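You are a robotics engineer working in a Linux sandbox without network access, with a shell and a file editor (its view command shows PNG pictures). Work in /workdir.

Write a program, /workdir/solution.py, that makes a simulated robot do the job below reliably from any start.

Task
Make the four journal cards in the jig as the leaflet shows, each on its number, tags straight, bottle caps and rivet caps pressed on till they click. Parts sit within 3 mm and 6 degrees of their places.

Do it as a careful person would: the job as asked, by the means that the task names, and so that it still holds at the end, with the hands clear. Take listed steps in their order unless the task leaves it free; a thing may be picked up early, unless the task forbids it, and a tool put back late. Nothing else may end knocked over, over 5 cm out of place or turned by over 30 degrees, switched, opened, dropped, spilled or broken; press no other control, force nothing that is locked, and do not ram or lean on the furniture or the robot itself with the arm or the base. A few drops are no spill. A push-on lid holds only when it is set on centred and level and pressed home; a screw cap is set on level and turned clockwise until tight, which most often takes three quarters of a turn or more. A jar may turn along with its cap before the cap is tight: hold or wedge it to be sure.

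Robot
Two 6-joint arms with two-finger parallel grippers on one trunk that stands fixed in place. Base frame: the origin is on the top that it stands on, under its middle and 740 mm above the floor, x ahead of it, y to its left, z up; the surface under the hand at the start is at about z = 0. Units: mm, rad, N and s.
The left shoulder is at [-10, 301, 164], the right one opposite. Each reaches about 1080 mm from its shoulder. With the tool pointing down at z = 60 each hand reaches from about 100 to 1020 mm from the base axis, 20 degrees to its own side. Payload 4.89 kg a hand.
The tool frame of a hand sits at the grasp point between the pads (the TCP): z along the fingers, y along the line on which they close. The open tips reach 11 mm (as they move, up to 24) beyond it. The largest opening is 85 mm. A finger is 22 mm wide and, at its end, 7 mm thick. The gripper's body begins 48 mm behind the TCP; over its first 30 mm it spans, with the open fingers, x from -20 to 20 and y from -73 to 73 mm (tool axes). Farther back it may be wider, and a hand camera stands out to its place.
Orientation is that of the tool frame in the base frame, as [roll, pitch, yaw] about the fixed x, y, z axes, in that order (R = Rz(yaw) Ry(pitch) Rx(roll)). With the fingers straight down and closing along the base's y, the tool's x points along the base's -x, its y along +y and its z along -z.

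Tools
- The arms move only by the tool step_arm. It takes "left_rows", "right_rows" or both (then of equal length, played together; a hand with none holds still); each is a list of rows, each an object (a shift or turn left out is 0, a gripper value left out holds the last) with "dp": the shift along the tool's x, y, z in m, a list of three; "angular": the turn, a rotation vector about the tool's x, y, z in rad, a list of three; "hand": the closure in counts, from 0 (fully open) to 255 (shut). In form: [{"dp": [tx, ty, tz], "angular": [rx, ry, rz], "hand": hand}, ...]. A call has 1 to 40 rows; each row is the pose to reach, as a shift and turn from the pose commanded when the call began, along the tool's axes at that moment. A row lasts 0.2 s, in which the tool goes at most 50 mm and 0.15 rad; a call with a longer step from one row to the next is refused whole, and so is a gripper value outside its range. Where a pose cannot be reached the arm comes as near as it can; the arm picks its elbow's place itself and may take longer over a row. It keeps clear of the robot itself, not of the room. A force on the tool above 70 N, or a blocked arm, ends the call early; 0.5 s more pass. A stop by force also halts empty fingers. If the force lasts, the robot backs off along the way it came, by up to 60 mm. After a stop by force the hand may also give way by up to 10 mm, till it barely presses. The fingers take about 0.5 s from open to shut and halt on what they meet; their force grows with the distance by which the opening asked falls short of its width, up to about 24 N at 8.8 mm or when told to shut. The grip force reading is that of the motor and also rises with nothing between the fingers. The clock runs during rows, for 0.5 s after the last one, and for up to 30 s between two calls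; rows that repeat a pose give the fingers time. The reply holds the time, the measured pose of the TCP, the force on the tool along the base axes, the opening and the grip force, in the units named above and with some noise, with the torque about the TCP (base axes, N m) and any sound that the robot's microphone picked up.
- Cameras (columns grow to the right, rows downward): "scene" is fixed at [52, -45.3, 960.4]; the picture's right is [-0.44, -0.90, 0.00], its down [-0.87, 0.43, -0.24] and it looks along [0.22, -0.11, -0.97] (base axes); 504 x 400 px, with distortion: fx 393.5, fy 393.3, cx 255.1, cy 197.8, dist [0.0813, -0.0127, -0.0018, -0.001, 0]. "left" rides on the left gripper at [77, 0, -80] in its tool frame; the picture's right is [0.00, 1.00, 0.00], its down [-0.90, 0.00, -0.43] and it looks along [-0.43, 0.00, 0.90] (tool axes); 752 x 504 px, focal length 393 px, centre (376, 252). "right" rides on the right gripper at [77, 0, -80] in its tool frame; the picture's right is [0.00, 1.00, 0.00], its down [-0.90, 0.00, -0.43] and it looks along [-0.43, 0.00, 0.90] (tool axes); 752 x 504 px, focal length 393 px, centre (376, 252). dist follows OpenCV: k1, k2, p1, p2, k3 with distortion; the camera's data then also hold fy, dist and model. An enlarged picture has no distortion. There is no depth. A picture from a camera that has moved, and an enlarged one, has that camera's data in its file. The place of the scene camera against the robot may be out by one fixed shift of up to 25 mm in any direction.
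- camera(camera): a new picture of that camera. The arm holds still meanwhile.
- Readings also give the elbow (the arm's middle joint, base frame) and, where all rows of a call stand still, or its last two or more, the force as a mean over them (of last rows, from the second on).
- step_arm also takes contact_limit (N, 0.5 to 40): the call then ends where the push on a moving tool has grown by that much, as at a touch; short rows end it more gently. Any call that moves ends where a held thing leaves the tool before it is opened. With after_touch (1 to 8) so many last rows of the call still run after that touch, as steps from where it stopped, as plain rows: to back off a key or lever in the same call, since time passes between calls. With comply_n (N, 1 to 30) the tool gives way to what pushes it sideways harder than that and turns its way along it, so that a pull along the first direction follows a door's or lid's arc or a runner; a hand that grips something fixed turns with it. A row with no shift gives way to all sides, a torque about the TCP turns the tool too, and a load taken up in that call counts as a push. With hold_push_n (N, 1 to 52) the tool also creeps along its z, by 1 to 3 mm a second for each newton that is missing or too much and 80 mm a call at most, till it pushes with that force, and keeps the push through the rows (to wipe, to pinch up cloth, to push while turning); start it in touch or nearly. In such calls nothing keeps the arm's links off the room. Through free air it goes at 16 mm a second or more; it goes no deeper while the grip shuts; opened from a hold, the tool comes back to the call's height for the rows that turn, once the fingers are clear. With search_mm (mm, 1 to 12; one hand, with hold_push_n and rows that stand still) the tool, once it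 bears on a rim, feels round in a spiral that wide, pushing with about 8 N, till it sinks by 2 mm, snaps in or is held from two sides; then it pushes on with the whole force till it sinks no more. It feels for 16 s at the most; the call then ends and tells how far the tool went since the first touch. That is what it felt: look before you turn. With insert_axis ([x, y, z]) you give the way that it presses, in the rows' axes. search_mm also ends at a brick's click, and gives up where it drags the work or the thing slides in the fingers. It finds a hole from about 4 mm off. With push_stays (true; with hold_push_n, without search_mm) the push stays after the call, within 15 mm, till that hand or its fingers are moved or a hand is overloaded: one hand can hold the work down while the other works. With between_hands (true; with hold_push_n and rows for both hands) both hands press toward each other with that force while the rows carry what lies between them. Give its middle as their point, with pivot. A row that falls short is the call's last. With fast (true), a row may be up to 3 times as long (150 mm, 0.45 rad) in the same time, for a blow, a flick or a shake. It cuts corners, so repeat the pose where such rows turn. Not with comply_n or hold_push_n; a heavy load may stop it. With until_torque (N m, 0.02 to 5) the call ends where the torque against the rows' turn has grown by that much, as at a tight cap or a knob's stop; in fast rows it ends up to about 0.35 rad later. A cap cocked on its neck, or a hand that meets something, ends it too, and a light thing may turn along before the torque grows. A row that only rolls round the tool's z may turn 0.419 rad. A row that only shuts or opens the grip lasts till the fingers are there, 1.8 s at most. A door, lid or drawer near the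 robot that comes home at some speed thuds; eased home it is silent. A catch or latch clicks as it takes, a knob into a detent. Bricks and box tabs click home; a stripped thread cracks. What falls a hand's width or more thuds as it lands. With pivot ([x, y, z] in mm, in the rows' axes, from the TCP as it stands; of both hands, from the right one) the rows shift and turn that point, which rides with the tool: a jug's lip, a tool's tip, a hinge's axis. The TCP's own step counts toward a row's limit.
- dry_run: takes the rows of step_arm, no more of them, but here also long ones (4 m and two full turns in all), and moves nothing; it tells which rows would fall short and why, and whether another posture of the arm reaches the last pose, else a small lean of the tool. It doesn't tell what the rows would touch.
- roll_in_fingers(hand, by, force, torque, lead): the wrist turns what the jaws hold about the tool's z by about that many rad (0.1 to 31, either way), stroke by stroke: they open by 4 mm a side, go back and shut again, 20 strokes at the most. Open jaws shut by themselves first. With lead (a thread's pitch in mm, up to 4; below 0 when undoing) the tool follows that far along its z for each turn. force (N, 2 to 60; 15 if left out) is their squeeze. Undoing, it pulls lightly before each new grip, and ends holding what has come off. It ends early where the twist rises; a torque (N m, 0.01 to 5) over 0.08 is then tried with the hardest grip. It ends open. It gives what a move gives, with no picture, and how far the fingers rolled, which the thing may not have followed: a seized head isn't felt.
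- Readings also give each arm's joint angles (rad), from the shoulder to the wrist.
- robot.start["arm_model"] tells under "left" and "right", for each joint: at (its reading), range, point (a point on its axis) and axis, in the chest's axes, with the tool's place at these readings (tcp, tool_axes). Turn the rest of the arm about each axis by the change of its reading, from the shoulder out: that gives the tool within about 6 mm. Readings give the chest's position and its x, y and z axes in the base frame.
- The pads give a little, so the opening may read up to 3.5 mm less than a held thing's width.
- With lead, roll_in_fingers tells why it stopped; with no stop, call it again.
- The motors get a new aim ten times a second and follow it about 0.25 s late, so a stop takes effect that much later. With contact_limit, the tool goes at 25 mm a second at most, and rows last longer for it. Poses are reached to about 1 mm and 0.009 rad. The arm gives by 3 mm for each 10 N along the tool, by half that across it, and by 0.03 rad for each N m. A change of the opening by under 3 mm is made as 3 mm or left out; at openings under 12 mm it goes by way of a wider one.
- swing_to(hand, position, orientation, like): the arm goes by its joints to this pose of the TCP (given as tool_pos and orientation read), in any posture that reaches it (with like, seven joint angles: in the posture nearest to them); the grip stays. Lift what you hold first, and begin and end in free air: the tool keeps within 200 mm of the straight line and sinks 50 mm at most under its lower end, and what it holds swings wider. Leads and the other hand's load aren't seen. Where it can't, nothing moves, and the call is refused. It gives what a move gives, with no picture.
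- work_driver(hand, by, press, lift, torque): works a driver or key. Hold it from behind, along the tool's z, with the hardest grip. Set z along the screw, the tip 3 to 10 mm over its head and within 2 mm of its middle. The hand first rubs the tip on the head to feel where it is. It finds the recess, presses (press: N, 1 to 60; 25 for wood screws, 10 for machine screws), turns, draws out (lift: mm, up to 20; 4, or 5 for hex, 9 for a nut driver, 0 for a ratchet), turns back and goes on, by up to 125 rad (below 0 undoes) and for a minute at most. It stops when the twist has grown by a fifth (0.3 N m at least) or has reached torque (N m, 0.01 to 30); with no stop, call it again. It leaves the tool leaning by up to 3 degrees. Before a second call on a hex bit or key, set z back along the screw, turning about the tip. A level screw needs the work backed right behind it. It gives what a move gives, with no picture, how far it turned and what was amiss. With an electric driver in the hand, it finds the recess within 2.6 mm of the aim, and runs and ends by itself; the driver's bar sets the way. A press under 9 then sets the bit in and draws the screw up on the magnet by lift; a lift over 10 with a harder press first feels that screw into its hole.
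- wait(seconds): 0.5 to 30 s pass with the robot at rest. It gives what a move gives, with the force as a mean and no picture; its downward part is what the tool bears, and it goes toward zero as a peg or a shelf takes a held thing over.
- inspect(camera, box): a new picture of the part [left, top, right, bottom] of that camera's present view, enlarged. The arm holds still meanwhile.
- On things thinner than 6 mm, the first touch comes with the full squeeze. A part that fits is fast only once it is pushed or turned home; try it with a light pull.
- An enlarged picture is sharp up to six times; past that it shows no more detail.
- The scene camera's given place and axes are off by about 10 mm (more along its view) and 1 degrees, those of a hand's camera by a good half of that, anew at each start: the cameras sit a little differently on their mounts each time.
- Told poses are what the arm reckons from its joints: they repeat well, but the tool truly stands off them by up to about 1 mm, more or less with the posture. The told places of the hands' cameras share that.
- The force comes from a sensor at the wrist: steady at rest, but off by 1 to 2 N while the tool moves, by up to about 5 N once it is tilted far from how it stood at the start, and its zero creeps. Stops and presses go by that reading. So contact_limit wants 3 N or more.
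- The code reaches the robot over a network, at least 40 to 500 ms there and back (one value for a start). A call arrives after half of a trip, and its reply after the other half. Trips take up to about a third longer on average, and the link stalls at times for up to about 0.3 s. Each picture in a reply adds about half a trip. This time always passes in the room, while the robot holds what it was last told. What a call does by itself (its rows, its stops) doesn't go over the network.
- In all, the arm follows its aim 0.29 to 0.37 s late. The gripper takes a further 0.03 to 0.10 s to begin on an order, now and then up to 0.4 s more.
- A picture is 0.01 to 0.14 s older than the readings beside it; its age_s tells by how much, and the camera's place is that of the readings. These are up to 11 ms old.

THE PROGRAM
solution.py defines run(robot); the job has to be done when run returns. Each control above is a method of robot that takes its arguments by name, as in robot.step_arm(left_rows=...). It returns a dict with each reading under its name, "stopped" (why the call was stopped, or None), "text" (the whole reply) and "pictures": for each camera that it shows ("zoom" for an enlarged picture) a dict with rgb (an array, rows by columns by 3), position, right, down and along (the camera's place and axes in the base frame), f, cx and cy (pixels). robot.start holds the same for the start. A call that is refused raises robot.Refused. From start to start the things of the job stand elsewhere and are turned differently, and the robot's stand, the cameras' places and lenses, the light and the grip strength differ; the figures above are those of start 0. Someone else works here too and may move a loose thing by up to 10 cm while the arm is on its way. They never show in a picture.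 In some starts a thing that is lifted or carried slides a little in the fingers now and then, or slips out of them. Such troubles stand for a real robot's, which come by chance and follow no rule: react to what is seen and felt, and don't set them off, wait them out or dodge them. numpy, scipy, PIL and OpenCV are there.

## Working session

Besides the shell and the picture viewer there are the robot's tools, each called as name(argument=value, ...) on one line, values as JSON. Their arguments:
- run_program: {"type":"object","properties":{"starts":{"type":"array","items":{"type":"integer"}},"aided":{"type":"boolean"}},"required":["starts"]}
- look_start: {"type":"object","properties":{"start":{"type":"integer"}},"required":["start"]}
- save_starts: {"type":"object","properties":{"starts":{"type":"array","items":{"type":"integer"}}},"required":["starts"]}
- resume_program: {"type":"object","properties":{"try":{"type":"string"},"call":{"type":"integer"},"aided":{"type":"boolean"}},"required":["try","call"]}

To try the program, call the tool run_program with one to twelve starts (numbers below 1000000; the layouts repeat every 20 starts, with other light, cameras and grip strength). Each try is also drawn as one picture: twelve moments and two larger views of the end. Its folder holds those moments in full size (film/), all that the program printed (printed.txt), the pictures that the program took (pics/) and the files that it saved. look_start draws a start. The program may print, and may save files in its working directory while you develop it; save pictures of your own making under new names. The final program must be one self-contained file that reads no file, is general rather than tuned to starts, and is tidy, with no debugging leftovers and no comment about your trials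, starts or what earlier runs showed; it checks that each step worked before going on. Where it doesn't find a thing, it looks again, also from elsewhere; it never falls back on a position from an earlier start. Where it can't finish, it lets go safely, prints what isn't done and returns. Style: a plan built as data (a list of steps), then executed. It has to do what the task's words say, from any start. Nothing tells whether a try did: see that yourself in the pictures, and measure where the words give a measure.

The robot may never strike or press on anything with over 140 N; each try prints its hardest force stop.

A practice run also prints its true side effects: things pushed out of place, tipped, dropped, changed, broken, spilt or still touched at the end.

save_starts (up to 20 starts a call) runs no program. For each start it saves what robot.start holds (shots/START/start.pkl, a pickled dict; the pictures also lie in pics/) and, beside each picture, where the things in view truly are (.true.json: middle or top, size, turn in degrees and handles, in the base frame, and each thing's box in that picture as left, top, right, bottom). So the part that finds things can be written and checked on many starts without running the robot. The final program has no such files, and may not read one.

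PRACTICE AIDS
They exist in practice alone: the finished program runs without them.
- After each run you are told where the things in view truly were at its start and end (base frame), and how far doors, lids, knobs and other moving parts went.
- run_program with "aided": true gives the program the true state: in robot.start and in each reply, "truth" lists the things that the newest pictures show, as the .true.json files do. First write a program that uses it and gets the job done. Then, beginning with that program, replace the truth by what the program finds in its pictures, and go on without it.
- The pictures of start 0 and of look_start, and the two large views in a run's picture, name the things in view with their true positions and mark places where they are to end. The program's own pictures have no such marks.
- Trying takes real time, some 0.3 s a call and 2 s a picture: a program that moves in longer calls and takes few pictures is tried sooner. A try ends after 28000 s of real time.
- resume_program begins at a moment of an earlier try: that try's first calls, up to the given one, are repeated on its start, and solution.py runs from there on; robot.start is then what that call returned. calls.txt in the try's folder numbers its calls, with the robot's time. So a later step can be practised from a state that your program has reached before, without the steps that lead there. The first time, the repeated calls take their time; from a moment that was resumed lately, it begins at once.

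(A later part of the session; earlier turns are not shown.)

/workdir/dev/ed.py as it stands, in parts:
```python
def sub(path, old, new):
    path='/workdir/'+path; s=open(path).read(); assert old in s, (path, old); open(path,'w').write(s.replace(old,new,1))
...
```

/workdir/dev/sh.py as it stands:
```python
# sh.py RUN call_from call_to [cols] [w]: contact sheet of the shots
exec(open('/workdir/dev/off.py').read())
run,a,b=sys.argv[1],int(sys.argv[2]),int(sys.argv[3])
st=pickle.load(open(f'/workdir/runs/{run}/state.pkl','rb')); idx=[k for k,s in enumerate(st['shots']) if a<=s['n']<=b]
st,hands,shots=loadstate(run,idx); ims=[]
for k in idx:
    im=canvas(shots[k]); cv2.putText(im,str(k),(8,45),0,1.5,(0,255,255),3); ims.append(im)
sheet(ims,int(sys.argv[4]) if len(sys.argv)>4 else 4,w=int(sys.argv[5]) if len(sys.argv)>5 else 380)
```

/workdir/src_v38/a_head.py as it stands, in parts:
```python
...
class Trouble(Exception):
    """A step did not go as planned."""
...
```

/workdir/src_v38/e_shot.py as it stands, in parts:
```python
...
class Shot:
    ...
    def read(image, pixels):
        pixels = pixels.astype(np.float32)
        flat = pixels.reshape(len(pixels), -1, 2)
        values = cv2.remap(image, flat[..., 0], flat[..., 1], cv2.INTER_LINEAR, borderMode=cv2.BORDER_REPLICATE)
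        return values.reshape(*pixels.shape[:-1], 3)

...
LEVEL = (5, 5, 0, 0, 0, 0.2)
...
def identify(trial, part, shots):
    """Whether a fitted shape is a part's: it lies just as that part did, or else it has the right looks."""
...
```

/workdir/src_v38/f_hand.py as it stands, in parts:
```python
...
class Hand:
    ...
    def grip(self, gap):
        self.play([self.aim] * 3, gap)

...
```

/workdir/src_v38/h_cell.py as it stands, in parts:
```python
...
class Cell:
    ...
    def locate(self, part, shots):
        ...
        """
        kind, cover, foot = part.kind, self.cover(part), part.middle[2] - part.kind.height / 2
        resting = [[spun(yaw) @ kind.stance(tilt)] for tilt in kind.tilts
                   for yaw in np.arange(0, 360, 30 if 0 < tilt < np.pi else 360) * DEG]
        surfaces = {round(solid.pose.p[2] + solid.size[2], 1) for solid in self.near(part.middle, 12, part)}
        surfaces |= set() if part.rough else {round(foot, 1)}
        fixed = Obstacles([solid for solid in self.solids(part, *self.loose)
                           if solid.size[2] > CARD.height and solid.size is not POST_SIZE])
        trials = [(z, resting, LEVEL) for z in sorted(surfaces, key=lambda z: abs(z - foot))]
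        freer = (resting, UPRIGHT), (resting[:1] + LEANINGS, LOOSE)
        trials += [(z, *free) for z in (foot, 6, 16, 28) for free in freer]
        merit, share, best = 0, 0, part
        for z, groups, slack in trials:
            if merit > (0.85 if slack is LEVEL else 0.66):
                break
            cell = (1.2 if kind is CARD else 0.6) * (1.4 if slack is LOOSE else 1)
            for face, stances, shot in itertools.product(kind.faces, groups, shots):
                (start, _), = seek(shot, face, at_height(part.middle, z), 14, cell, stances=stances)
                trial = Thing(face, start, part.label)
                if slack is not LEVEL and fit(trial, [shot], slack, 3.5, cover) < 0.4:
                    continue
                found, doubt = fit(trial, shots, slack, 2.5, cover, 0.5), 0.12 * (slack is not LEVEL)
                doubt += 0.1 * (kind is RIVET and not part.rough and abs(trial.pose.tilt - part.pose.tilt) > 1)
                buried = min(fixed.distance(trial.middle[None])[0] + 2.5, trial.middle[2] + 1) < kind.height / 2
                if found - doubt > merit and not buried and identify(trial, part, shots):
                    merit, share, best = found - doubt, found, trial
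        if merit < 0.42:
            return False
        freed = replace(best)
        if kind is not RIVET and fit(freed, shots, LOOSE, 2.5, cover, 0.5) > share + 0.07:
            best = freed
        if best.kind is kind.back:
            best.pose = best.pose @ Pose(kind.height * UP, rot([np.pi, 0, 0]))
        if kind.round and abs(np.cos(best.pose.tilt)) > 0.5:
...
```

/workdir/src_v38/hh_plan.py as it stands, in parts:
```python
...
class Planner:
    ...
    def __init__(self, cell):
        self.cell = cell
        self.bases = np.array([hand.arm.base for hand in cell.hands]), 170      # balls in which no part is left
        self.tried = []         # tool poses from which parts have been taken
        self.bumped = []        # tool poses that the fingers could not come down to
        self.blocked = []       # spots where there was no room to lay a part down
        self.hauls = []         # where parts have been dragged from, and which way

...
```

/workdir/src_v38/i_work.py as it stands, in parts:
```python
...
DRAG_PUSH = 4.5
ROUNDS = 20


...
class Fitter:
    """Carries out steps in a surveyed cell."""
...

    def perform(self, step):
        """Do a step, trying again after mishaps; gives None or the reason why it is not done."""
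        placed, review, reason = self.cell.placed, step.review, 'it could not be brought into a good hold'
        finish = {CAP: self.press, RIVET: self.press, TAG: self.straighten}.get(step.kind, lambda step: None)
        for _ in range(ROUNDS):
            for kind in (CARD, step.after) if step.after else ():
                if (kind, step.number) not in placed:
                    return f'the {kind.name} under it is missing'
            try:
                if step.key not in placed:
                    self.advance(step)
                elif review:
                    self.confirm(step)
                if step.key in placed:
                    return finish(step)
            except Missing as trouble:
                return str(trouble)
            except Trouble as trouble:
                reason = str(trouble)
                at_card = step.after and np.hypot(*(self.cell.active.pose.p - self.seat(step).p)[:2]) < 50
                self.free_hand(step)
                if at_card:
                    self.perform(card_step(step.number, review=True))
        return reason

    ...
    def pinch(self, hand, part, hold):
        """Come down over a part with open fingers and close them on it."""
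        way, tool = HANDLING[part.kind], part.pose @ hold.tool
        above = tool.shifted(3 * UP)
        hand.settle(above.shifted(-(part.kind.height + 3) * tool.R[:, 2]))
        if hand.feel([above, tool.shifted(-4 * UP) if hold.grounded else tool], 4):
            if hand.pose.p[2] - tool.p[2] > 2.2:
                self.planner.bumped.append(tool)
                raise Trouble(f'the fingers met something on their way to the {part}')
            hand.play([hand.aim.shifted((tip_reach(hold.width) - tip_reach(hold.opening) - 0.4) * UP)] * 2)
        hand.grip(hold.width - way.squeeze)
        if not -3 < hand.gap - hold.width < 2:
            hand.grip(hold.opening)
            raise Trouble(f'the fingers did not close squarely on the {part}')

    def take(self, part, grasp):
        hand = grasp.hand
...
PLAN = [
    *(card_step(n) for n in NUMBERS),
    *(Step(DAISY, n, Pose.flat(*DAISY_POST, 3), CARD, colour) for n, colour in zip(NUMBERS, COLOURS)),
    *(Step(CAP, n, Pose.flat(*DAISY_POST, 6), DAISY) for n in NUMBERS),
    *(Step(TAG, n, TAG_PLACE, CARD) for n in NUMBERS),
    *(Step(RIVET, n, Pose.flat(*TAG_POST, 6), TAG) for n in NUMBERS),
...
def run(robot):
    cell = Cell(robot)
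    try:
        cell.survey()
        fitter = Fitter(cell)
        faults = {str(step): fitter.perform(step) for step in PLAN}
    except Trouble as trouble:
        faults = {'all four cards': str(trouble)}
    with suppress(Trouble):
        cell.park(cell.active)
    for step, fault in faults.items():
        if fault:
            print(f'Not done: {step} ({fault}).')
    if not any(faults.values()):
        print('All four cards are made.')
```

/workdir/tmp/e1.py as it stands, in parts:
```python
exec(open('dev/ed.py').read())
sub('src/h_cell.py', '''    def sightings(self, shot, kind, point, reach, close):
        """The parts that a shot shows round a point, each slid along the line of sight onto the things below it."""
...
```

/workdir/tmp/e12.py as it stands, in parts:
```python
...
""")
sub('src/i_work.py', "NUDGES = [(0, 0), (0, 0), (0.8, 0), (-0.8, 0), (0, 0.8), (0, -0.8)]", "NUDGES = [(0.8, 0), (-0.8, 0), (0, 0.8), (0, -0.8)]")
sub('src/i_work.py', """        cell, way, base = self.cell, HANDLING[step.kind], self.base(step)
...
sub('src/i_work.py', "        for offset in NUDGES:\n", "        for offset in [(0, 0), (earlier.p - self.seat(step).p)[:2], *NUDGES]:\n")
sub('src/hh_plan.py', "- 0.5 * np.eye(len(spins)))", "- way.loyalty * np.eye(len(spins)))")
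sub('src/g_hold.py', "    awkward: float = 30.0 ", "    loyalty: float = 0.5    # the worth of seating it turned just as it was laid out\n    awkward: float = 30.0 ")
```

View /workdir/tmp/a.png

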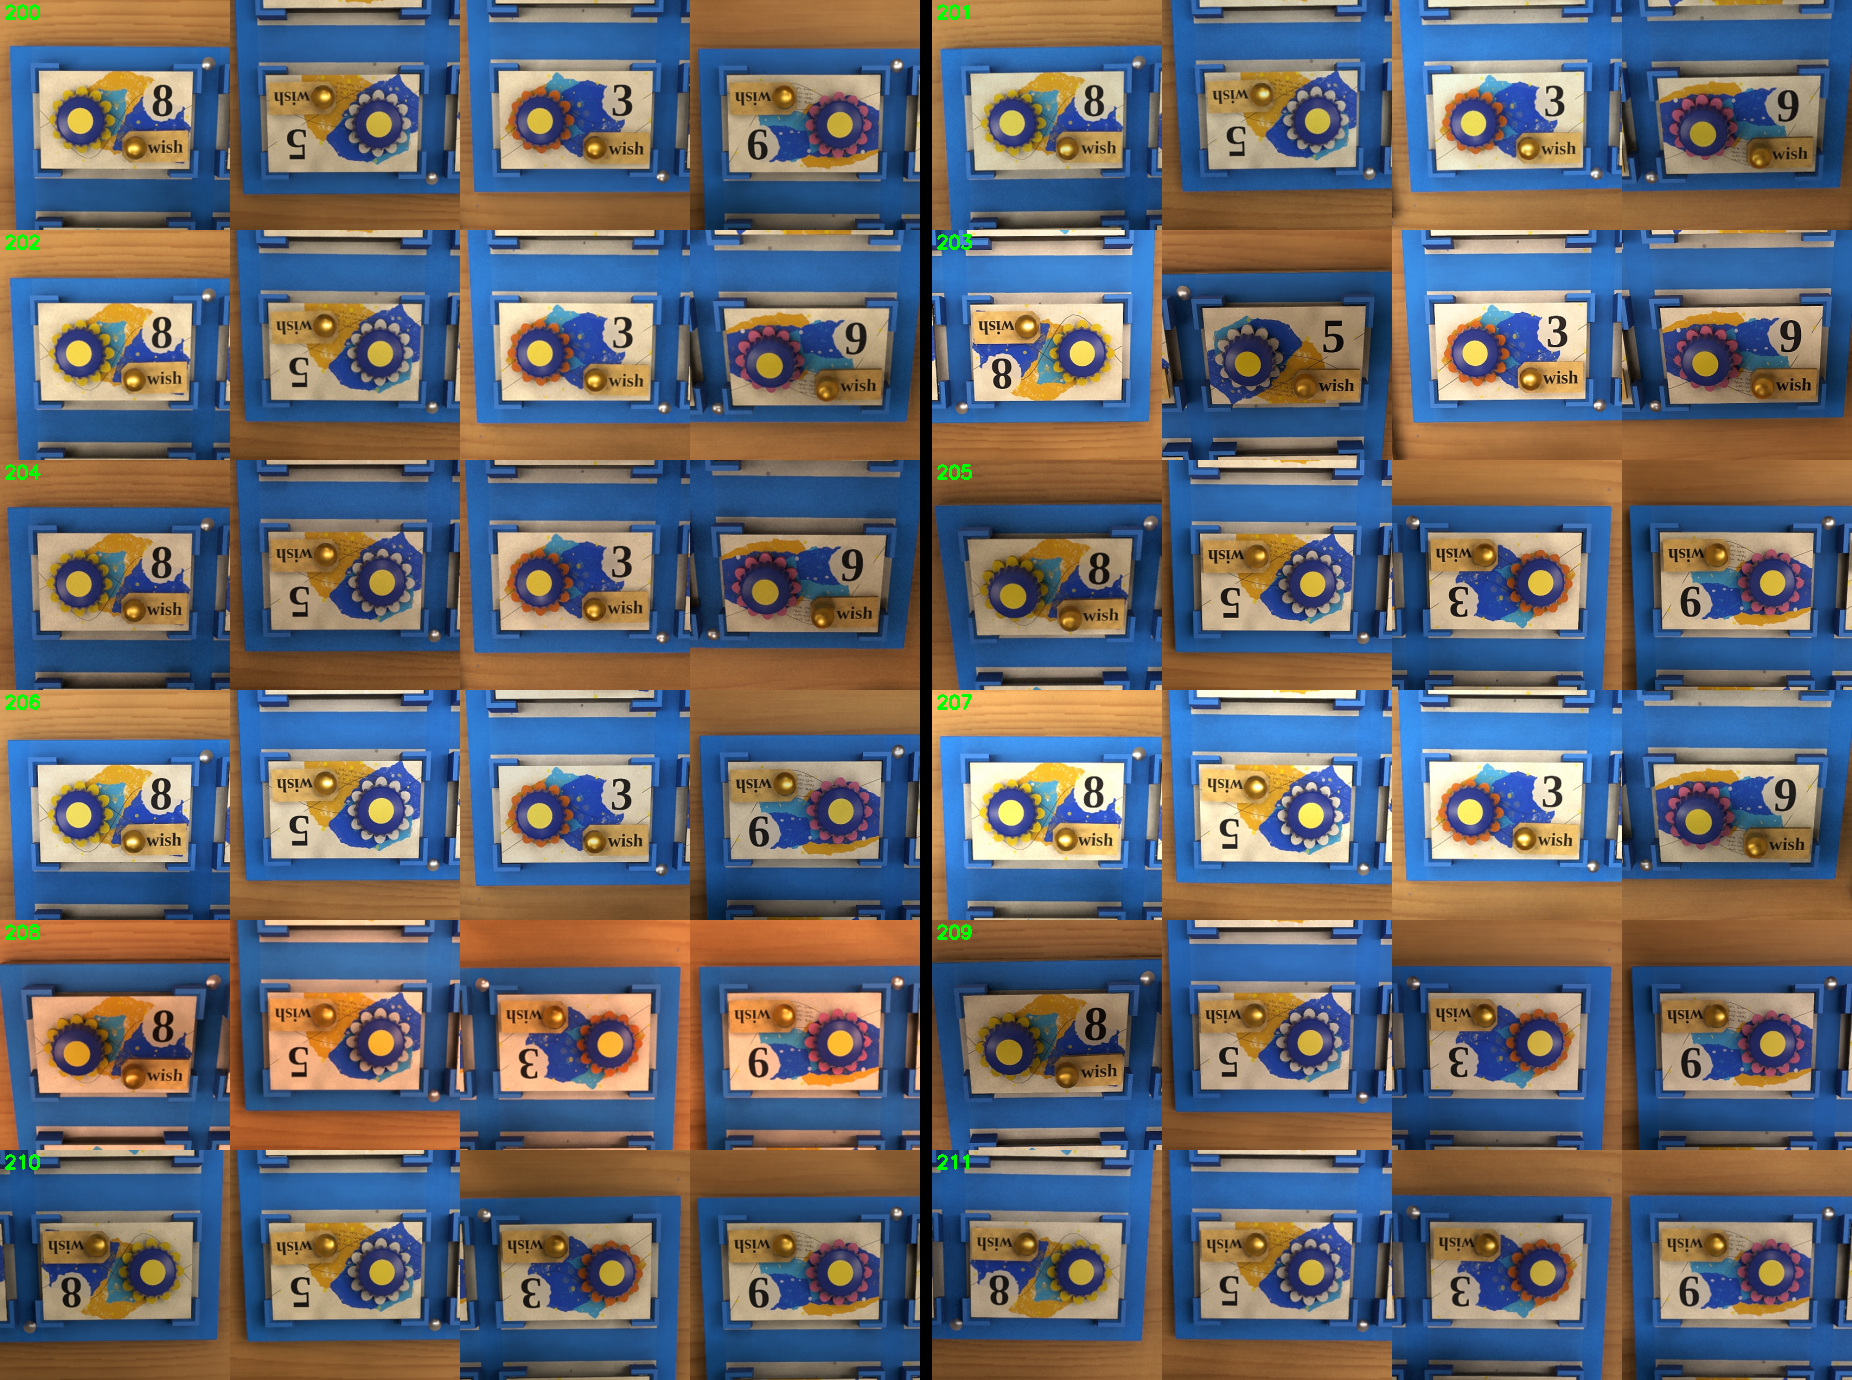

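```bash
cd /workdir && grep -n "INJECTED\|LANDED\|FAILED\|TROUBLE\|choose\|== \|dragged" runs/037_start136/log.txt | cut -c1-190 | head -70
```

```text
5:[59 138s] == card 8 
6:[59 138s]   choose right cost -0.1 lean 0 cam down yaw -93 depth -3.5 at 0 open 68  direct [353.55 160.7   17.  ] cpu 0.0
10:[71 172s]    INJECTED drop of card 8 at [381.3, -41.5, 106.7] 
11:[71 172s] !! TROUBLE Dropped the card 8 is not in the fingers | gap 51.9 at [381.3 -41.5 106.7]
12:[71 172s] !! TROUBLE Dropped the card 8 is not in the fingers | gap 51.9 at [381.3 -41.5 106.7]
13:[71 172s] !! TROUBLE Dropped the card 8 is not in the fingers | gap 51.9 at [381.3 -41.5 106.7]
14:[71 172s] !! TROUBLE Dropped the card 8 is not in the fingers | gap 51.9 at [381.3 -41.5 106.7]
15:[74 182s]    LANDED number eight card [381.0, -12.0, 23.0] yaw -92.0 tilt 8 [12.0, 35.0]
18:[78 188s]   choose right cost -0.4 lean 8 cam up yaw 88 depth -5.0 at 0 open 68  direct [381.25 -10.78  18.54] cpu 0.0
26:[95 236s] == card 5 
27:[95 236s]   choose right cost 0.6 lean 0 cam down yaw -93 depth -3.5 at 0 open 68  direct [267.74 165.42  17.  ] cpu 0.0
31:[109 260s]    INJECTED drop of card 5 at [349.1, 28.7, 92.5] 
32:[109 260s] !! TROUBLE Dropped the card 5 is not in the fingers | gap 51.9 at [349.1  28.7  92.5]
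33:[109 260s] !! TROUBLE Dropped the card 5 is not in the fingers | gap 51.9 at [349.1  28.7  92.5]
34:[109 260s] !! TROUBLE Dropped the card 5 is not in the fingers | gap 51.9 at [349.1  28.7  92.5]
35:[109 260s] !! TROUBLE Dropped the card 5 is not in the fingers | gap 51.9 at [349.1  28.7  92.5]
36:[112 270s]    LANDED number five card [318.0, 87.0, 24.0] yaw -90.0 tilt 19 [9.0, 39.0]
39:[116 275s]   choose right cost 20.0 lean 19 cam down yaw 90 depth 0.2 at -31 open 68 grounded RELAY 0>0 [319.84  86.72  19.43] cpu 1.6
42:[125 316s] !! TROUBLE Trouble the fingers did not close squarely on the card 5 | gap 67.9 at [313.3 119.   41.2]
43:[126 318s]   choose right cost 21.6 lean 19 cam down yaw 90 depth 0.1 at -31 open 68 grounded RELAY 0>0 [319.9   87.26  19.63] cpu 1.7
46:[135 340s] !! TROUBLE Trouble the fingers did not close squarely on the card 5 | gap 67.9 at [314.4 119.3  40.9]
47:[136 342s]   choose right cost 22.1 lean 20 cam up yaw -90 depth 0.1 at -31 open 68 grounded RELAY 0>0 [321.16  87.31  19.74] cpu 1.8
50:[149 374s] !! TROUBLE Trouble the fingers did not close squarely on the card 5 | gap 67.9 at [316.2 118.1  39.8]
51:[150 376s]   choose right cost 22.4 lean 18 cam down yaw 90 depth 0.1 at -31 open 68 grounded RELAY 0>0 [322.29  86.65  18.65] cpu 1.8
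54:[159 402s] !! TROUBLE Trouble the fingers did not close squarely on the card 5 | gap 67.9 at [317.4 118.2  40.4]
55:[160 405s]   choose right cost 23.7 lean 18 cam up yaw -90 depth 0.1 at -31 open 68 grounded RELAY 0>0 [323.37  87.15  18.91] cpu 1.8
58:[170 432s] !! TROUBLE Trouble the fingers did not close squarely on the card 5 | gap 68.4 at [318.  118.   40.5]
59:[171 434s]   choose right cost 24.1 lean 18 cam down yaw 90 depth 0.3 at -31 open 68 grounded RELAY 0>0 [324.72  86.71  18.63] cpu 1.9
62:[180 461s] !! TROUBLE Trouble the fingers did not close squarely on the card 5 | gap 68.4 at [319.4 118.4  40.3]
63:[181 464s]   choose right cost 24.7 lean 18 cam up yaw -91 depth 0.1 at -31 open 68 grounded RELAY 0>0 [325.36  86.98  18.89] cpu 2.3
66:[194 496s] !! TROUBLE Trouble the fingers did not close squarely on the card 5 | gap 68.4 at [319.8 118.   40.8]
67:[195 499s]   choose right cost 25.2 lean 18 cam down yaw 89 depth 0.5 at -31 open 68 grounded RELAY 0>0 [325.96  86.3   18.56] cpu 1.9
70:[204 525s] !! TROUBLE Trouble the fingers did not close squarely on the card 5 | gap 68.4 at [321.7 118.2  40.5]
71:[205 527s]   choose right cost 26.7 lean 18 cam up yaw -91 depth 0.2 at -31 open 68 grounded RELAY 0>0 [326.96  86.93  18.77] cpu 2.1
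74:[218 560s] !! TROUBLE Trouble the fingers did not close squarely on the card 5 | gap 68.4 at [322.1 117.6  39.7]
75:[219 562s]   choose right cost 26.8 lean 18 cam down yaw 89 depth 0.5 at -31 open 68 grounded RELAY 0>0 [327.85  86.19  18.54] cpu 1.9
78:[228 589s] !! TROUBLE Trouble the fingers did not close squarely on the card 5 | gap 68.7 at [323.7 118.1  40.8]
79:[229 591s]   choose right cost 28.2 lean 18 cam up yaw -91 depth 0.2 at -31 open 68 grounded RELAY 0>0 [329.34  86.9   18.72] cpu 2.0
82:[242 623s] !! TROUBLE Trouble the fingers did not close squarely on the card 5 | gap 68.7 at [324.  117.6  40.9]
83:[243 625s]   choose right cost 25.8 lean 18 cam down yaw 89 depth 0.5 at -31 open 68 grounded RELAY 0>0 [329.88  86.39  18.41] cpu 1.8
86:[255 656s] !! TROUBLE Trouble the fingers did not close squarely on the card 5 | gap 67.6 at [323.8 117.7  40.5]
87:[256 659s]   choose right cost 27.0 lean 18 cam down yaw 89 depth 0.2 at -31 open 68 grounded RELAY 0>0 [330.48  86.47  18.91] cpu 2.0
90:[269 687s] !! TROUBLE Trouble the fingers did not close squarely on the card 5 | gap 67.9 at [325.2 117.9  40.7]
91:[270 689s]   choose right cost 16.6 lean 2 cam down yaw -164 depth 2.7 at 1 open 0  HAUL [ 0. 20.  0.] [331.08  86.46  18.59] cpu 7.4
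94:[281 724s]   dragged [ 0. 20.  0.] to [331.56 105.21  18.49]
96:[285 734s]   choose right cost 29.8 lean 18 cam up yaw -94 depth 0.9 at -15 open 68 grounded direct [329.23  91.72  18.01] cpu 2.2
99:[296 767s] !! TROUBLE Trouble the fingers did not close squarely on the card 5 | gap 67.9 at [323.9 106.7  41.3]
100:[297 769s]   choose right cost 30.7 lean 18 cam up yaw 86 depth 1.0 at -15 open 68 grounded direct [329.3   91.7   17.81] cpu 2.1
103:[309 800s] !! TROUBLE Trouble the fingers did not close squarely on the card 5 | gap 67.9 at [323.6 107.8  40.3]
104:[310 802s]   choose right cost 32.1 lean 18 cam up yaw -94 depth 0.8 at -15 open 68 grounded direct [329.3   92.27  18.06] cpu 2.4
107:[322 834s] !! TROUBLE Trouble the fingers did not close squarely on the card 5 | gap 68.4 at [324.7 106.7  39.8]
108:[323 836s]   choose right cost 32.2 lean 18 cam up yaw 86 depth 1.0 at -15 open 68 grounded direct [330.04  91.55  17.82] cpu 2.2
111:[333 864s] !! TROUBLE Trouble the fingers did not close squarely on the card 5 | gap 68.4 at [324.7 107.5  40.5]
112:[334 866s]   choose right cost 33.3 lean 18 cam down yaw 85 depth 0.9 at -15 open 68 grounded direct [330.21  92.03  18.06] cpu 2.1
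115:[343 888s] !! TROUBLE Trouble the fingers did not close squarely on the card 5 | gap 68.4 at [325.5 108.4  40.6]
116:[344 890s] == FAILED card 5 the fingers did not close squarely on the card 5
117:[344 890s] == card 3 
118:[344 890s]   choose right cost 7.2 lean 0 cam down yaw 87 depth -3.5 at 15 open 68  direct [347.65  48.7   17.  ] cpu 0.0
120:[348 895s]   choose right cost 9.0 lean 0 cam up yaw -95 depth 0.1 at 31 open 68 grounded RELAY 0>0 [363.68  53.52  17.37] cpu 1.7
125:[359 923s]    INJECTED drop of card 3 at [266.3, 135.0, 47.9] 
126:[359 923s] !! TROUBLE Dropped the card 3 is not in the fingers | gap 51.9 at [266.3 135.   47.9]
127:[359 923s] !! TROUBLE Dropped the card 3 is not in the fingers | gap 51.9 at [266.3 135.   47.9]
128:[359 923s] !! TROUBLE Dropped the card 3 is not in the fingers | gap 51.9 at [266.3 135.   47.9]
129:[359 923s] !! TROUBLE Dropped the card 3 is not in the fingers | gap 51.9 at [266.3 135.   47.9]
130:[363 932s]    LANDED number five card [333.0, 93.0, 22.0] yaw -98.0 tilt 13 [9.0, 34.0]
131:[363 932s]    LANDED number three card [268.0, 165.0, 23.0] yaw -94.0 tilt 0 [17.0, 28.0]
132:[363 932s]    LANDED number nine card [255.0, 67.0, 23.0] yaw -118.0 tilt 0 [17.0, 28.0]
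135:[367 941s]   choose right cost 2.1 lean 0 cam up yaw -94 depth -3.5 at 0 open 68  direct [268.05 165.49  17.  ] cpu 0.1
143:[384 974s] == card 9 
144:[384 974s]   choose right cost -0.4 lean 0 cam down yaw 87 depth -3.5 at 0 open 68  direct [261.76  53.41  17.  ] cpu 0.0
```

```bash
cd /workdir && sed -n 36,46p runs/037_start136/log.txt | cut -c1-250; python dev/sh.py 037_start136 110 137
```

```text
[112 270s]    LANDED number five card [318.0, 87.0, 24.0] yaw -90.0 tilt 19 [9.0, 39.0]
[116 275s]   locate True card 5 [319.84  86.72  19.43] yaw -90.0 tilt 19.4 was [318.57  86.13   9.  ] shares [0.87, 0.86, 0.86] 156 shots [39, 40]  TRUE number five card [318.0, 87.0, 24.0] yaw -90.0 tilt 19
[116 275s]   search found card 5 [319.84  86.72  19.43] yaw -90.0 tilt 19.4  TRUE number five card [318.0, 87.0, 24.0] yaw -90.0 tilt 19 shot 40
[116 275s]   choose right cost 20.0 lean 19 cam down yaw 90 depth 0.2 at -31 open 68 grounded RELAY 0>0 [319.84  86.72  19.43] cpu 1.6
[120 301s]   locate True card 5 [319.9   87.26  19.63] yaw -90.0 tilt 19.5 was [319.84  86.72  19.43] shares [0.91, 0.91, 0.91] 47 shots [41, 42]  TRUE number five card [318.0, 87.0, 24.0] yaw -90.0 tilt 19
[122 311s]   feel 4 True settled [-0.03  0.42 -0.54] 1 end [0.57 0.34 4.02] z 38.5 F [-0.6  0.3  0.5]
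[125 316s] !! TROUBLE Trouble the fingers did not close squarely on the card 5 | gap 67.9 at [313.3 119.   41.2]
[126 318s]   choose right cost 21.6 lean 19 cam down yaw 90 depth 0.1 at -31 open 68 grounded RELAY 0>0 [319.9   87.26  19.63] cpu 1.7
[130 324s]   locate True card 5 [321.16  87.31  19.74] yaw -90.1 tilt 19.6 was [319.9   87.26  19.63] shares [0.96, 0.96, 0.96] 45 shots [43, 44]  TRUE number five card [319.0, 87.0, 24.0] yaw -90.0 tilt 19
[132 335s]   feel 4 True settled [0.24 0.38 0.24] 1 end [-0.47  0.5   3.9 ] z 38.5 F [1.  0.4 1.6]
[135 340s] !! TROUBLE Trouble the fingers did not close squarely on the card 5 | gap 67.9 at [314.4 119.3  40.9]
```

View /workdir/tmp/a.png

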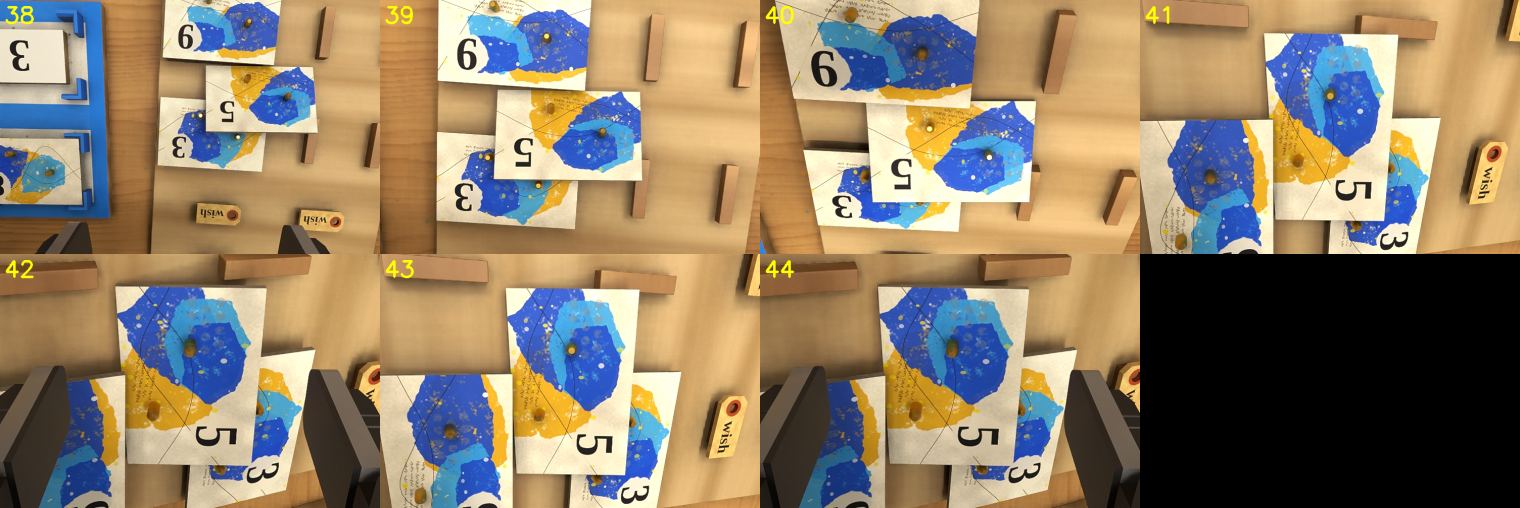

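```bash
cd /workdir && for r in 125 130 131; do echo "--- $r"; grep -n "LANDED\|FAILED\|TROUBLE\|choose\|== \|dragged\|search f" runs/037_start$r/log.txt | grep -v "is not in the fingers" > tmp/l.txt; n=$(grep -n FAILED tmp/l.txt | head -1 | cut -d: -f1); s=$(head -$n tmp/l.txt | grep -n "== " | grep -v FAILED | tail -1 | cut -d: -f1); sed -n "$s,${n}p" tmp/l.txt | cut -d: -f2- | cut -c1-170 | head -22; done
```

```text
--- 125
[427 886s] == tag on card 9 
[427 886s]   choose left cost 11.6 lean 12 cam up yaw -96 depth -4.0 at -11 open 28  direct [426.26 -68.32  17.  ] cpu 1.6
[440 914s]    LANDED wish tag [292.0, -337.0, 26.0] yaw -92.0 tilt 10 [23.0, 29.0]
[444 926s]   search found tag [ 292.54 -336.89   25.22] yaw -91.7 tilt 10.8  TRUE wish tag [292.0, -337.0, 26.0] yaw -92.0 tilt 10 shot 114
[444 926s]   choose left cost 10.0 lean 11 cam up yaw 178 depth -2.1 at 0 open 48 grounded RELAY 0>0 [ 292.54 -336.89   25.22] cpu 13.7
[457 998s] !! TROUBLE Trouble the fingers did not close squarely on the tag | gap 48.8 at [ 295.8 -336.9   47.7]
[458 1000s]   choose left cost 15.8 lean 10 cam up yaw 88 depth -0.0 at -6 open 23 grounded direct [ 291.76 -336.75   25.08] cpu 0.2
[462 1007s] !! TROUBLE Trouble neither hand can get at the tag | gap 22.9 at [ 302.5 -330.4   83.1]
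[466 1048s] !! TROUBLE Trouble neither hand can get at the tag | gap 85.1 at [ 307.1 -326.5  171.9]
[470 1086s] !! TROUBLE Trouble neither hand can get at the tag | gap 85.1 at [ 307.3 -326.7  171.4]
[474 1124s]   choose left cost 17.5 lean 0 cam down yaw 14 depth 3.0 at -1 open 0  HAUL [ 10.   -17.32   0.  ] [ 275.06 -328.18   23.  ] cpu 16.2
[488 1172s]   dragged [ 10.   -17.32   0.  ] to [ 284.62 -341.6    23.55]
[492 1185s]   choose left cost 23.5 lean 0 cam down yaw -11 depth 3.0 at -1 open 0  HAUL [ -5.18 -19.32   0.  ] [ 275.41 -327.69   23.  ] cpu 19.3
[506 1229s]   dragged [ -5.18 -19.32   0.  ] to [ 270.15 -348.72   23.  ]
[510 1244s] !! TROUBLE Trouble the tag is not where it was | gap 85.1 at [ 301.4 -348.5  170.6]
[516 1301s]   search found tag [ 295.39 -359.9    19.53] yaw -89.3 tilt 20.4  TRUE wish tag [296.0, -361.0, 20.0] yaw -89.0 tilt 20 shot 135
[516 1301s]   choose right cost 16.3 lean 26 cam up yaw 91 depth 0.0 at -8 open 28 grounded RELAY 0>0 [ 295.39 -359.9    19.53] cpu 11.0
[522 1339s] !! TROUBLE Trouble neither hand can get at the tag | gap 28.1 at [ 296.1 -378.7   82.1]
[526 1364s]   choose right cost 21.7 lean 20 cam up yaw 91 depth 1.3 at -12 open 28 grounded RELAY 0>0 [ 294.45 -359.93   19.25] cpu 13.7
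[530 1399s] !! TROUBLE Trouble neither hand can get at the tag | gap 28.4 at [ 295.3 -370.7   82. ]
[534 1425s]   choose right cost 21.8 lean 21 cam up yaw 91 depth 1.3 at -12 open 28 grounded RELAY 0>0 [ 294.28 -359.64   19.12] cpu 10.3
[538 1455s] !! TROUBLE Trouble neither hand can get at the tag | gap 28.1 at [ 295.2 -370.5   81.8]
--- 130
[638 1666s] == card 9 review
[642 1689s] == FAILED bottle cap on card 9 neither hand can get at the bottle cap
--- 131
[475 901s] == tag on card 9 
[503 1039s]   search found tag [ 413.59 -414.89   19.23] yaw -89.8 tilt 44.5  TRUE wish tag [415.0, -415.0, 19.0] yaw -90.0 tilt 45 shot 135
[503 1039s]   choose right cost 33.6 lean 39 cam up yaw -167 depth -10.0 at -1 open 48 grounded RELAY 0>0 [ 413.59 -414.89   19.23] cpu 7.1
[507 1064s]   choose right cost 5.0 lean 8 cam down yaw 16 depth 2.6 at 1 open 0  HAUL [40.  0.  0.] [ 415.78 -414.91   20.  ] cpu 18.2
[525 1148s]   dragged [40.  0.  0.] to [ 456.59 -415.09   20.  ]
[529 1152s] !! TROUBLE Trouble the tag is not where it was | gap 85.2 at [ 484.8 -399.1  167.3]
[535 1194s]   search found tag [ 418.43 -414.73   12.  ] yaw -89.5 tilt 0.0  TRUE wish tag [418.0, -415.0, 14.0] yaw -90.0 tilt 0 shot 144
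[535 1194s]   choose right cost 6.0 lean 7 cam down yaw 152 depth 2.7 at 3 open 0  HAUL [30.   51.96  0.  ] [ 418.43 -414.73   12.  ] cpu 16.6
[552 1242s]   dragged [30.   51.96  0.  ] to [ 448.59 -363.44   12.  ]
[556 1247s] !! TROUBLE Trouble the tag is not where it was | gap 85.2 at [ 417.3 -364.1  159.3]
[616 1565s]   search failed
[616 1565s] !! TROUBLE Missing the tag cannot be found | gap 85.2 at [ 208.3 -714.1  332.5]
[616 1565s] == FAILED tag on card 9 the tag cannot be found
```

```bash
cd /workdir && grep -n "LANDED\|FAILED\|TROUBLE\|choose\|== \|dragged\|search f" runs/037_start130/log.txt | grep -v "is not in the fingers\|review" > tmp/l.txt; n=$(grep -n FAILED tmp/l.txt | head -1 | cut -d: -f1); s=$(head -$n tmp/l.txt | grep -n "== " | grep -v FAILED | tail -1 | cut -d: -f1); sed -n "$s,${n}p" tmp/l.txt | cut -d: -f2- | cut -c1-190 | head -14; grep "locate" runs/037_start130/log.txt | awk -F'[][ ]' '$2>480 && $2<500' | cut -c1-250 | head -3
```

```text
[414 808s] == bottle cap on card 9 
[423 830s]   search found bottle cap [ 287.41 -459.16   25.73] yaw -0.8 tilt 149.0  TRUE navy bottle cap [288.0, -461.0, 22.0] yaw 31.0 tilt 148 shot 121
[423 830s]   choose left cost 91.5 lean 49 cam down yaw 89 depth -7.7 at -0 open 39 grounded RELAY 180>180 [ 287.41 -459.16   25.73] cpu 5.1
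[436 875s] !! TROUBLE Trouble the fingers met something on their way to the bottle cap | gap 38.8 at [ 286.8 -442.1   47.6]
[437 877s] !! TROUBLE Trouble neither hand can get at the bottle cap | gap 38.8 at [ 285.7 -409.    82.5]
[444 899s]   choose right cost 89.3 lean 50 cam down yaw 89 depth -7.7 at -0 open 39 grounded RELAY 180>180 [ 287.36 -459.25   25.92] cpu 4.6
[455 935s] !! TROUBLE Trouble the fingers did not close squarely on the bottle cap | gap 38.8 at [ 287.5 -448.    44.4]
[460 950s]   choose right cost 59.4 lean 28 cam down yaw -91 depth -6.1 at 0 open 39 grounded RELAY 180>66 [ 287.24 -458.41   25.48] cpu 4.2
[465 966s] !! TROUBLE Trouble the bottle cap is not where it was | gap 39.4 at [ 287.1 -482.3   81.7]
[502 1068s]   search found bottle cap [ 286.87 -459.45   26.21] yaw -2.1 tilt 150.4  TRUE navy bottle cap [288.0, -461.0, 22.0] yaw 30.0 tilt 148 shot 149
[502 1068s]   choose left cost 93.4 lean 42 cam up yaw -93 depth -8.3 at 0 open 39 grounded RELAY 180>180 [ 286.87 -459.45   26.21] cpu 4.7
[508 1095s] !! TROUBLE Trouble the bottle cap is not where it was | gap 38.8 at [ 287.7 -416.3   82.4]
[519 1142s]   search found bottle cap [ 286.58 -459.64   25.98] yaw 23.4 tilt 150.0  TRUE navy bottle cap [288.0, -461.0, 22.0] yaw 30.0 tilt 148 shot 156
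[519 1142s] !! TROUBLE Trouble neither hand can get at the bottle cap | gap 85.3 at [ 318.7 -457.2  161.9]
```

```bash
cd /workdir && cat > tmp/e2.py <<'EOF'
exec(open('dev/ed.py').read())
sub('src/i_work.py', '''ROUNDS = 20
''', '''ROUNDS, TURNS = 8, 3    # tries at a step in one turn, and the turns that it gets
''')
sub('src/i_work.py', '''    def perform(self, step):
''', '''    def execute(self, plan):
        """Do the steps in their order; gives for each None or the reason why it is not done.

        A step that fails gets another turn after the others of its kind, whose parts may have been in the way.
        """
        faults = {}
        for _, steps in itertools.groupby(plan, key=lambda step: step.kind):
            for _ in range(TURNS):
                outcomes = [(step, self.perform(step)) for step in steps]
                faults.update((str(step), fault) for step, fault in outcomes)
                steps = [step for step, fault in outcomes if fault and not isinstance(fault, Missing)]
        return faults

    def perform(self, step):
''')
sub('src/i_work.py', '''                return str(trouble)
            except Trouble as trouble:
                reason = str(trouble)
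''', '''                return trouble
            except Trouble as trouble:
                reason = trouble
                print(f'Mishap: {step} ({reason}).')
''')
sub('src/i_work.py', '''        fitter = Fitter(cell)
        faults = {str(step): fitter.perform(step) for step in PLAN}
    except Trouble as trouble:
        faults = {'all four cards': str(trouble)}
''', '''        faults = Fitter(cell).execute(PLAN)
    except Trouble as trouble:
        faults = {'all four cards': trouble}
''')
sub('src/i_work.py', '''            hand.grip(hold.opening)
            raise Trouble(f'the fingers did not close squarely on the {part}')
''', '''            hand.grip(hold.opening)
            self.planner.bumped.append(tool)
            raise Trouble(f'the fingers did not close squarely on the {part}')
''')
sub('src/hh_plan.py', '''# tool poses that the fingers could not come down to''', '''# tool poses in which the fingers could not come down or close''')
sub('src/h_cell.py', '''        trials = [(z, resting, LEVEL) for z in sorted(surfaces''', '''        twins = [other.middle for other in self.placed.values() if other.kind is kind and other is not part]
        trials = [(z, resting, LEVEL) for z in sorted(surfaces''')
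sub('src/h_cell.py', '''                if found - doubt > merit and not buried and identify(trial, part, shots):
''', '''                known = any(np.linalg.norm(twin - trial.middle) < 5 for twin in twins)
                if found - doubt > merit and not buried and not known and identify(trial, part, shots):
''')
EOF
python tmp/e2.py && ./build.sh final && cat src/f_hand.py
```

```text
2076 solution.py


# ---------------------------------------------------------------- a hand

MARGINS = {'arm': 8, 'wrist': 8, 'body': 3, 'fingers': 0}
STIFFNESS = 3.0         # of the arm along the tool, in N/mm
ARM_GAP = 26.0          # that the robot keeps between a hand and an arm
SHUFFLES = np.random.default_rng(0).uniform(-1, 1, (90, 6)) * [12, 12, 12, 0.05, 0.05, 0.05]


def vantage(axes, point, distance, ahead, aside=0.0):
    """The tool pose whose camera sees a point from that far, at those angles to the tool's z."""
    ray = np.array([-np.tan(ahead), np.tan(aside), 1])
    return Pose(point - axes @ (distance * ray / np.linalg.norm(ray) + CAMERA_MOUNT.p), axes)


def line(start, end, step):
    distance, angle = start.apart(end)
    count = 1 + int(max(distance / step, angle / 0.1))
    return [start.toward(end, k / count) for k in range(1, count + 1)]


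class Hand:
    """One arm with its gripper and camera."""

    def __init__(self, robot, side):
        self.robot, self.side = robot, side
        self.arm = Linkage(robot.start['arm_model'][side], robot.start['chest position'])
        self.lens = robot.start['pictures'][side]
        self.home = Pose(self.arm.base + [140, -np.sign(self.arm.base[1]) * WRIST_SIDE, 396], pointing(0))
        self.correction, self.aligned = Pose(np.zeros(3)), False
        self.white = np.ones(3)
        self.load, self.hold = None, None
        self.heard = ''
        self.take_readings(robot.start)
        self.aim, self.trail = self.pose, []

    def take_readings(self, reply):
        self.pose = Pose(np.array(reply[f'{self.side}_tool_pos'], float),
                         Rotation.from_euler('xyz', reply[f'{self.side}_orientation']).as_matrix())
        self.angles = np.delete(np.array(reply[f'{self.side}_joint angles'], float), 2)
        self.force = np.array(reply[f'{self.side}_force'], float)
        self.gap = reply[f'{self.side}_finger_gap']
        self.heard += str(reply.get('heard', ''))

    # ---- moving

    def play(self, poses, gap=None, **limits):
        """Run through poses, one row each; tells why the robot stopped early, if it did."""
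        for first in range(0, len(poses), 40):
            path = [self.aim] + poses[first:first + 40]
            steps = [self.aim.inverse() @ pose for pose in path[1:]]
            rows = [{'dp': (step.p / 1000).tolist(), 'angular': rotvec(step.R).tolist()} for step in steps]
            if gap is not None:
                rows[0]['hand'] = int(np.clip(round(255 * (1 - gap / OPEN)), 0, 255))
            try:
                reply = self.robot.step_arm(**{f'{self.side}_rows': rows}, **limits)
            except self.robot.Refused as refusal:
                raise Trouble(f'a move was refused: {refusal}') from refusal
            self.take_readings(reply)
            self.aim = path[-1]
            if reply['stopped']:
                passed = [pose for one, two in zip(path, path[1:]) for pose in [one] + line(one, two, 0.3)]
                self.aim = min(passed, key=lambda pose: np.dot(pose.apart(self.pose), [1, 100]))
                return reply['stopped']
        return None

    def follow(self, poses, gap=None):
        """Run through poses in free air and make sure that the hand got there."""
        stop = self.play(poses + poses[-1:], gap)
        distance, angle = self.pose.apart(poses[-1])
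        self.check_grip()
        if stop or distance > 1.6 or angle > 0.012:
            self.aim = self.pose
            if stop or distance > 15 or angle > 0.06:
                raise Trouble(f'the {self.side} arm did not get to its pose ({stop or "out of reach"})')
            self.play(line(self.aim, poses[-1], 20) + poses[-1:])

    def settle(self, target, tolerance=0.45):
        """Go straight to a pose and correct the aim till the hand is there."""
        self.follow(line(self.aim, target, 15))
        for _ in range(4):
            error = target.p - self.pose.p
            if np.hypot(error[0], error[1]) <= tolerance:
                return
            self.aim = self.aim.shifted(-0.7 * error)
            self.play([target, target])

    def feel(self, stops, limit, step=1.5):
        """Creep through poses; tells whether something was touched on the way."""
        poses = [pose for one, two in zip([self.aim] + stops, stops) for pose in line(one, two, step)]
        stop = self.play(poses, contact_limit=limit)
        self.check_grip()
        if not stop and self.pose.apart(stops[-1])[0] > limit / 2 + 1:
            self.aim = self.pose
            raise Trouble(f'the {self.side} arm does not reach down there')
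        return bool(stop)

    def rise(self):
        """Lift the fingers a little, if the arm lets them, and draw them back till they clear all the parts."""
        if self.aim.p[2] < HOVER - 3:
            start = self.aim.shifted(LIFT * UP)
            try:
                self.follow(line(self.aim, start, 5) + line(start, hovering(start), 14))
            except Trouble:
                self.check_grip()
                self.follow(line(self.aim, hovering(self.aim), 8))

    def grip(self, gap):
        self.play([self.aim] * 3, gap)

    @property
    def carried(self):
        """The pose of the part in the fingers."""
        return self.pose @ self.hold.tool.inverse()

    def check_grip(self):
        if self.load and self.gap < self.hold.width - 3:
            raise Dropped(f'the {self.load} is not in the fingers')

    # ---- planning

    def clearance(self, poses, gap, obstacles):
        """The least room, in each pose, round the fingers and round the rest of the arm."""
        result = np.full((2, len(poses)), -np.inf)
        angles = np.array([self.arm.joints(pose) for pose in poses])
        within = np.isfinite(angles[:, 0])
        if not within.any():
            return result
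        balls = self.arm.balls(angles[within], gap)
        room = {'joints': 200 * self.arm.slack(angles[within]) - 12}
        for name, margin in MARGINS.items():
            centres, radii = balls[name]
            distance = obstacles.distance(centres.reshape(-1, 3)).reshape(len(centres), -1)
            room[name] = (distance - radii).min(axis=1) - margin
        for one, two in itertools.product(('body', 'fingers'), ('column', 'arm')):
            between = np.linalg.norm(balls[one][0][:, :, None] - balls[two][0][:, None], axis=3)
            room[one, two] = (between - balls[one][1][:, None] - balls[two][1]).min(axis=(1, 2)) - ARM_GAP - 4
        result[:, within] = room.pop('fingers'), np.min(list(room.values()), axis=0)
        return result

    def effort(self, pose):
        """How far the joints have to turn to a pose."""
        return np.abs(self.arm.joints(pose) - self.angles).max()

    def bulk(self, pose, margin=0.0):
        """Centres and radii of balls over the whole arm with the tool in a pose."""
        balls = self.arm.balls(self.arm.joints(pose), self.gap).values()
        return np.vstack([centres[0] for centres, _ in balls]), np.concatenate([radii for _, radii in balls]) + margin

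    def leg(self, start, end, level):
        """Poses from one to another as the joints would go or, if level, swinging evenly round the base."""
        ends = np.array([self.arm.joints(start), self.arm.joints(end)])
        one, two = start.p - self.arm.base, end.p - self.arm.base
        sweep = wrap(np.arctan2(two[1], two[0]) - np.arctan2(one[1], one[0]))
        two = turn(-sweep) @ two
        count = 1 + int(np.abs(ends[1] - ends[0]).max() / 0.12)
        while True:
            shares = np.arange(1, count + 1) / count
            poses = self.arm.poses(ends[0] + shares[:, None] * (ends[1] - ends[0]))
            if level:
                poses = [Pose(self.arm.base + turn(t * sweep) @ (one + t * (two - one)), pose.R)
                         for t, pose in zip(shares, poses)]
            steps = np.max([a.apart(b) for a, b in zip([start] + poses, poses)], axis=0)
            excess = np.max(steps / [28 if self.load else 42, 0.13])
            if excess <= 1:
                return poses
            count = 1 + int(count * excess)

    def retreat(self, pose, gap, obstacles):
        """Small steps from a pose, each into more room, till there is enough or no more to be had."""
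        poses, room = [pose], self.clearance([pose], gap, obstacles).min()
        while room < 10:
            options = [poses[-1] @ nudge(twist) for twist in SHUFFLES]
            rooms = self.clearance(options, gap, obstacles).min(axis=0)
            if rooms.max() <= room + 0.3:
                break
            poses, room = poses + [options[rooms.argmax()]], rooms.max()
        return poses

    def route(self, goal, gap, obstacles):
        """Poses that lead to a goal clear of everything, or None."""
        if self.clearance([goal], gap, obstacles).min() < -9:
            return None
        leaving, arriving = (self.retreat(pose, gap, obstacles) for pose in (self.aim, goal))
        middle = self.link(leaving[-1], arriving[-1], gap, obstacles)
        return middle and leaving[1:] + middle + arriving[-2::-1]

    def link(self, start, goal, gap, obstacles):
        """Free poses from a start to a goal, by way of other stops if need be; or None."""
        stops = [start, goal, self.home]
        for pose in stops[:2]:
            inward = at_height(self.arm.base - pose.p, 0)
            ways = -pose.R[:, 2], UP, inward / np.linalg.norm(inward), [1, 0, 0], [0, -np.sign(pose.p[1]), 0]
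            stops += [pose.shifted(np.multiply(way, length)) for way in ways for length in (70, 180)]
            stops += [Pose(np.array([350, 0.8 * pose.p[1] + y, z]), pointing(other.yaw + np.pi))
                      for other in stops[:2] for y in (0, 0.3 * self.arm.base[1]) for z in (130, 320)]
        stops += self.trail
        room = self.clearance(stops, gap, obstacles).min(axis=0)
        needed = min(8, *(room[:2] - 1))
        if not np.isfinite(needed):
            return None
        stops = [stop for stop, free in zip(stops, room >= needed) if free]
        angles = np.array([self.arm.joints(stop) for stop in stops])
        lengths, legs = 1 + cdist(angles, angles), {}
        while True:
            before = dijkstra(lengths, indices=1, return_predecessors=True)[1]
            poses, at = [], 0
            if before[at] < 0:
                return None
            while at != 1:
                hop = at, before[at]
                if hop not in legs:
                    tries = (self.leg(stops[hop[0]], stops[hop[1]], level) for level in (True, False))
                    clear = (leg for leg in tries if self.clearance(leg, gap, obstacles).min() >= needed)
                    legs[hop] = next(clear, None)
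                if not legs[hop]:
                    lengths[hop] = lengths[hop[::-1]] = np.inf
                    break
                poses, at = poses + poses[-1:] + legs[hop], hop[1]
            else:
                return poses

    # ---- looking

    def hidden(self, pose, points, solids):
        """The share of the points that the arm or these solids hide from the camera."""
        shares = np.linspace(0.03, 0.6, 12)[:, None, None]
        rays = (points + shares * (pose @ CAMERA_MOUNT.p - points)).reshape(-1, 3)
        return (Obstacles(solids, self.bulk(pose)).distance(rays).reshape(len(shares), -1) < 0).any(axis=0).mean()

    def blockers(self, pose):
        """The parts of the gripper that are in front of the camera."""
        tip, half = tip_reach(self.gap), self.gap / 2
        boxes = [block((-21, -76, tip - 110), (21, 76, tip - 62))]
        for side in (-1, 1):
            for inner, outer, width, back, front in ((0, 14, 13, 40, -2), (-1, 24, 15, 52, 30), (-1, 45, 19, 64, 46)):
                low, high = sorted((side * (half + inner), side * (half + outer)))
                boxes.append(block((-width, low, tip - back), (width, high, tip - front)))
        return [Solid(pose @ box.pose, box.size) for box in boxes]

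    def shoot(self, points=None):
        """A picture enlarged to take in these points, or the whole view."""
        size = np.array(self.lens['rgb'].shape[1::-1], float)
        middle, half = size / 2, size / 2
        if points is not None:
            local = (self.pose @ CAMERA_MOUNT @ self.correction).inverse() @ points
            pixels = self.lens['f'] * local[:, :2] / np.maximum(local[:, 2:], 1) + [self.lens['cx'], self.lens['cy']]
            low, high = np.clip(pixels.min(axis=0), 0, size), np.clip(pixels.max(axis=0), 0, size)
            half = size / 2 * np.clip(((high - low) / size).max(), 1 / 6, 1)
            middle = np.clip((low + high) / 2, half, size - half)
        box = [int(round(v)) for v in (*(middle - half), *(middle + half))]
        picture = self.robot.inspect(camera=self.side, box=box)['pictures']['zoom']
        load = [Solid(self.carried @ Pose(-2 * UP), np.add(self.load.kind.size, 4))] if self.load else []
        return Shot(picture, self, self.blockers(self.pose), load)
```

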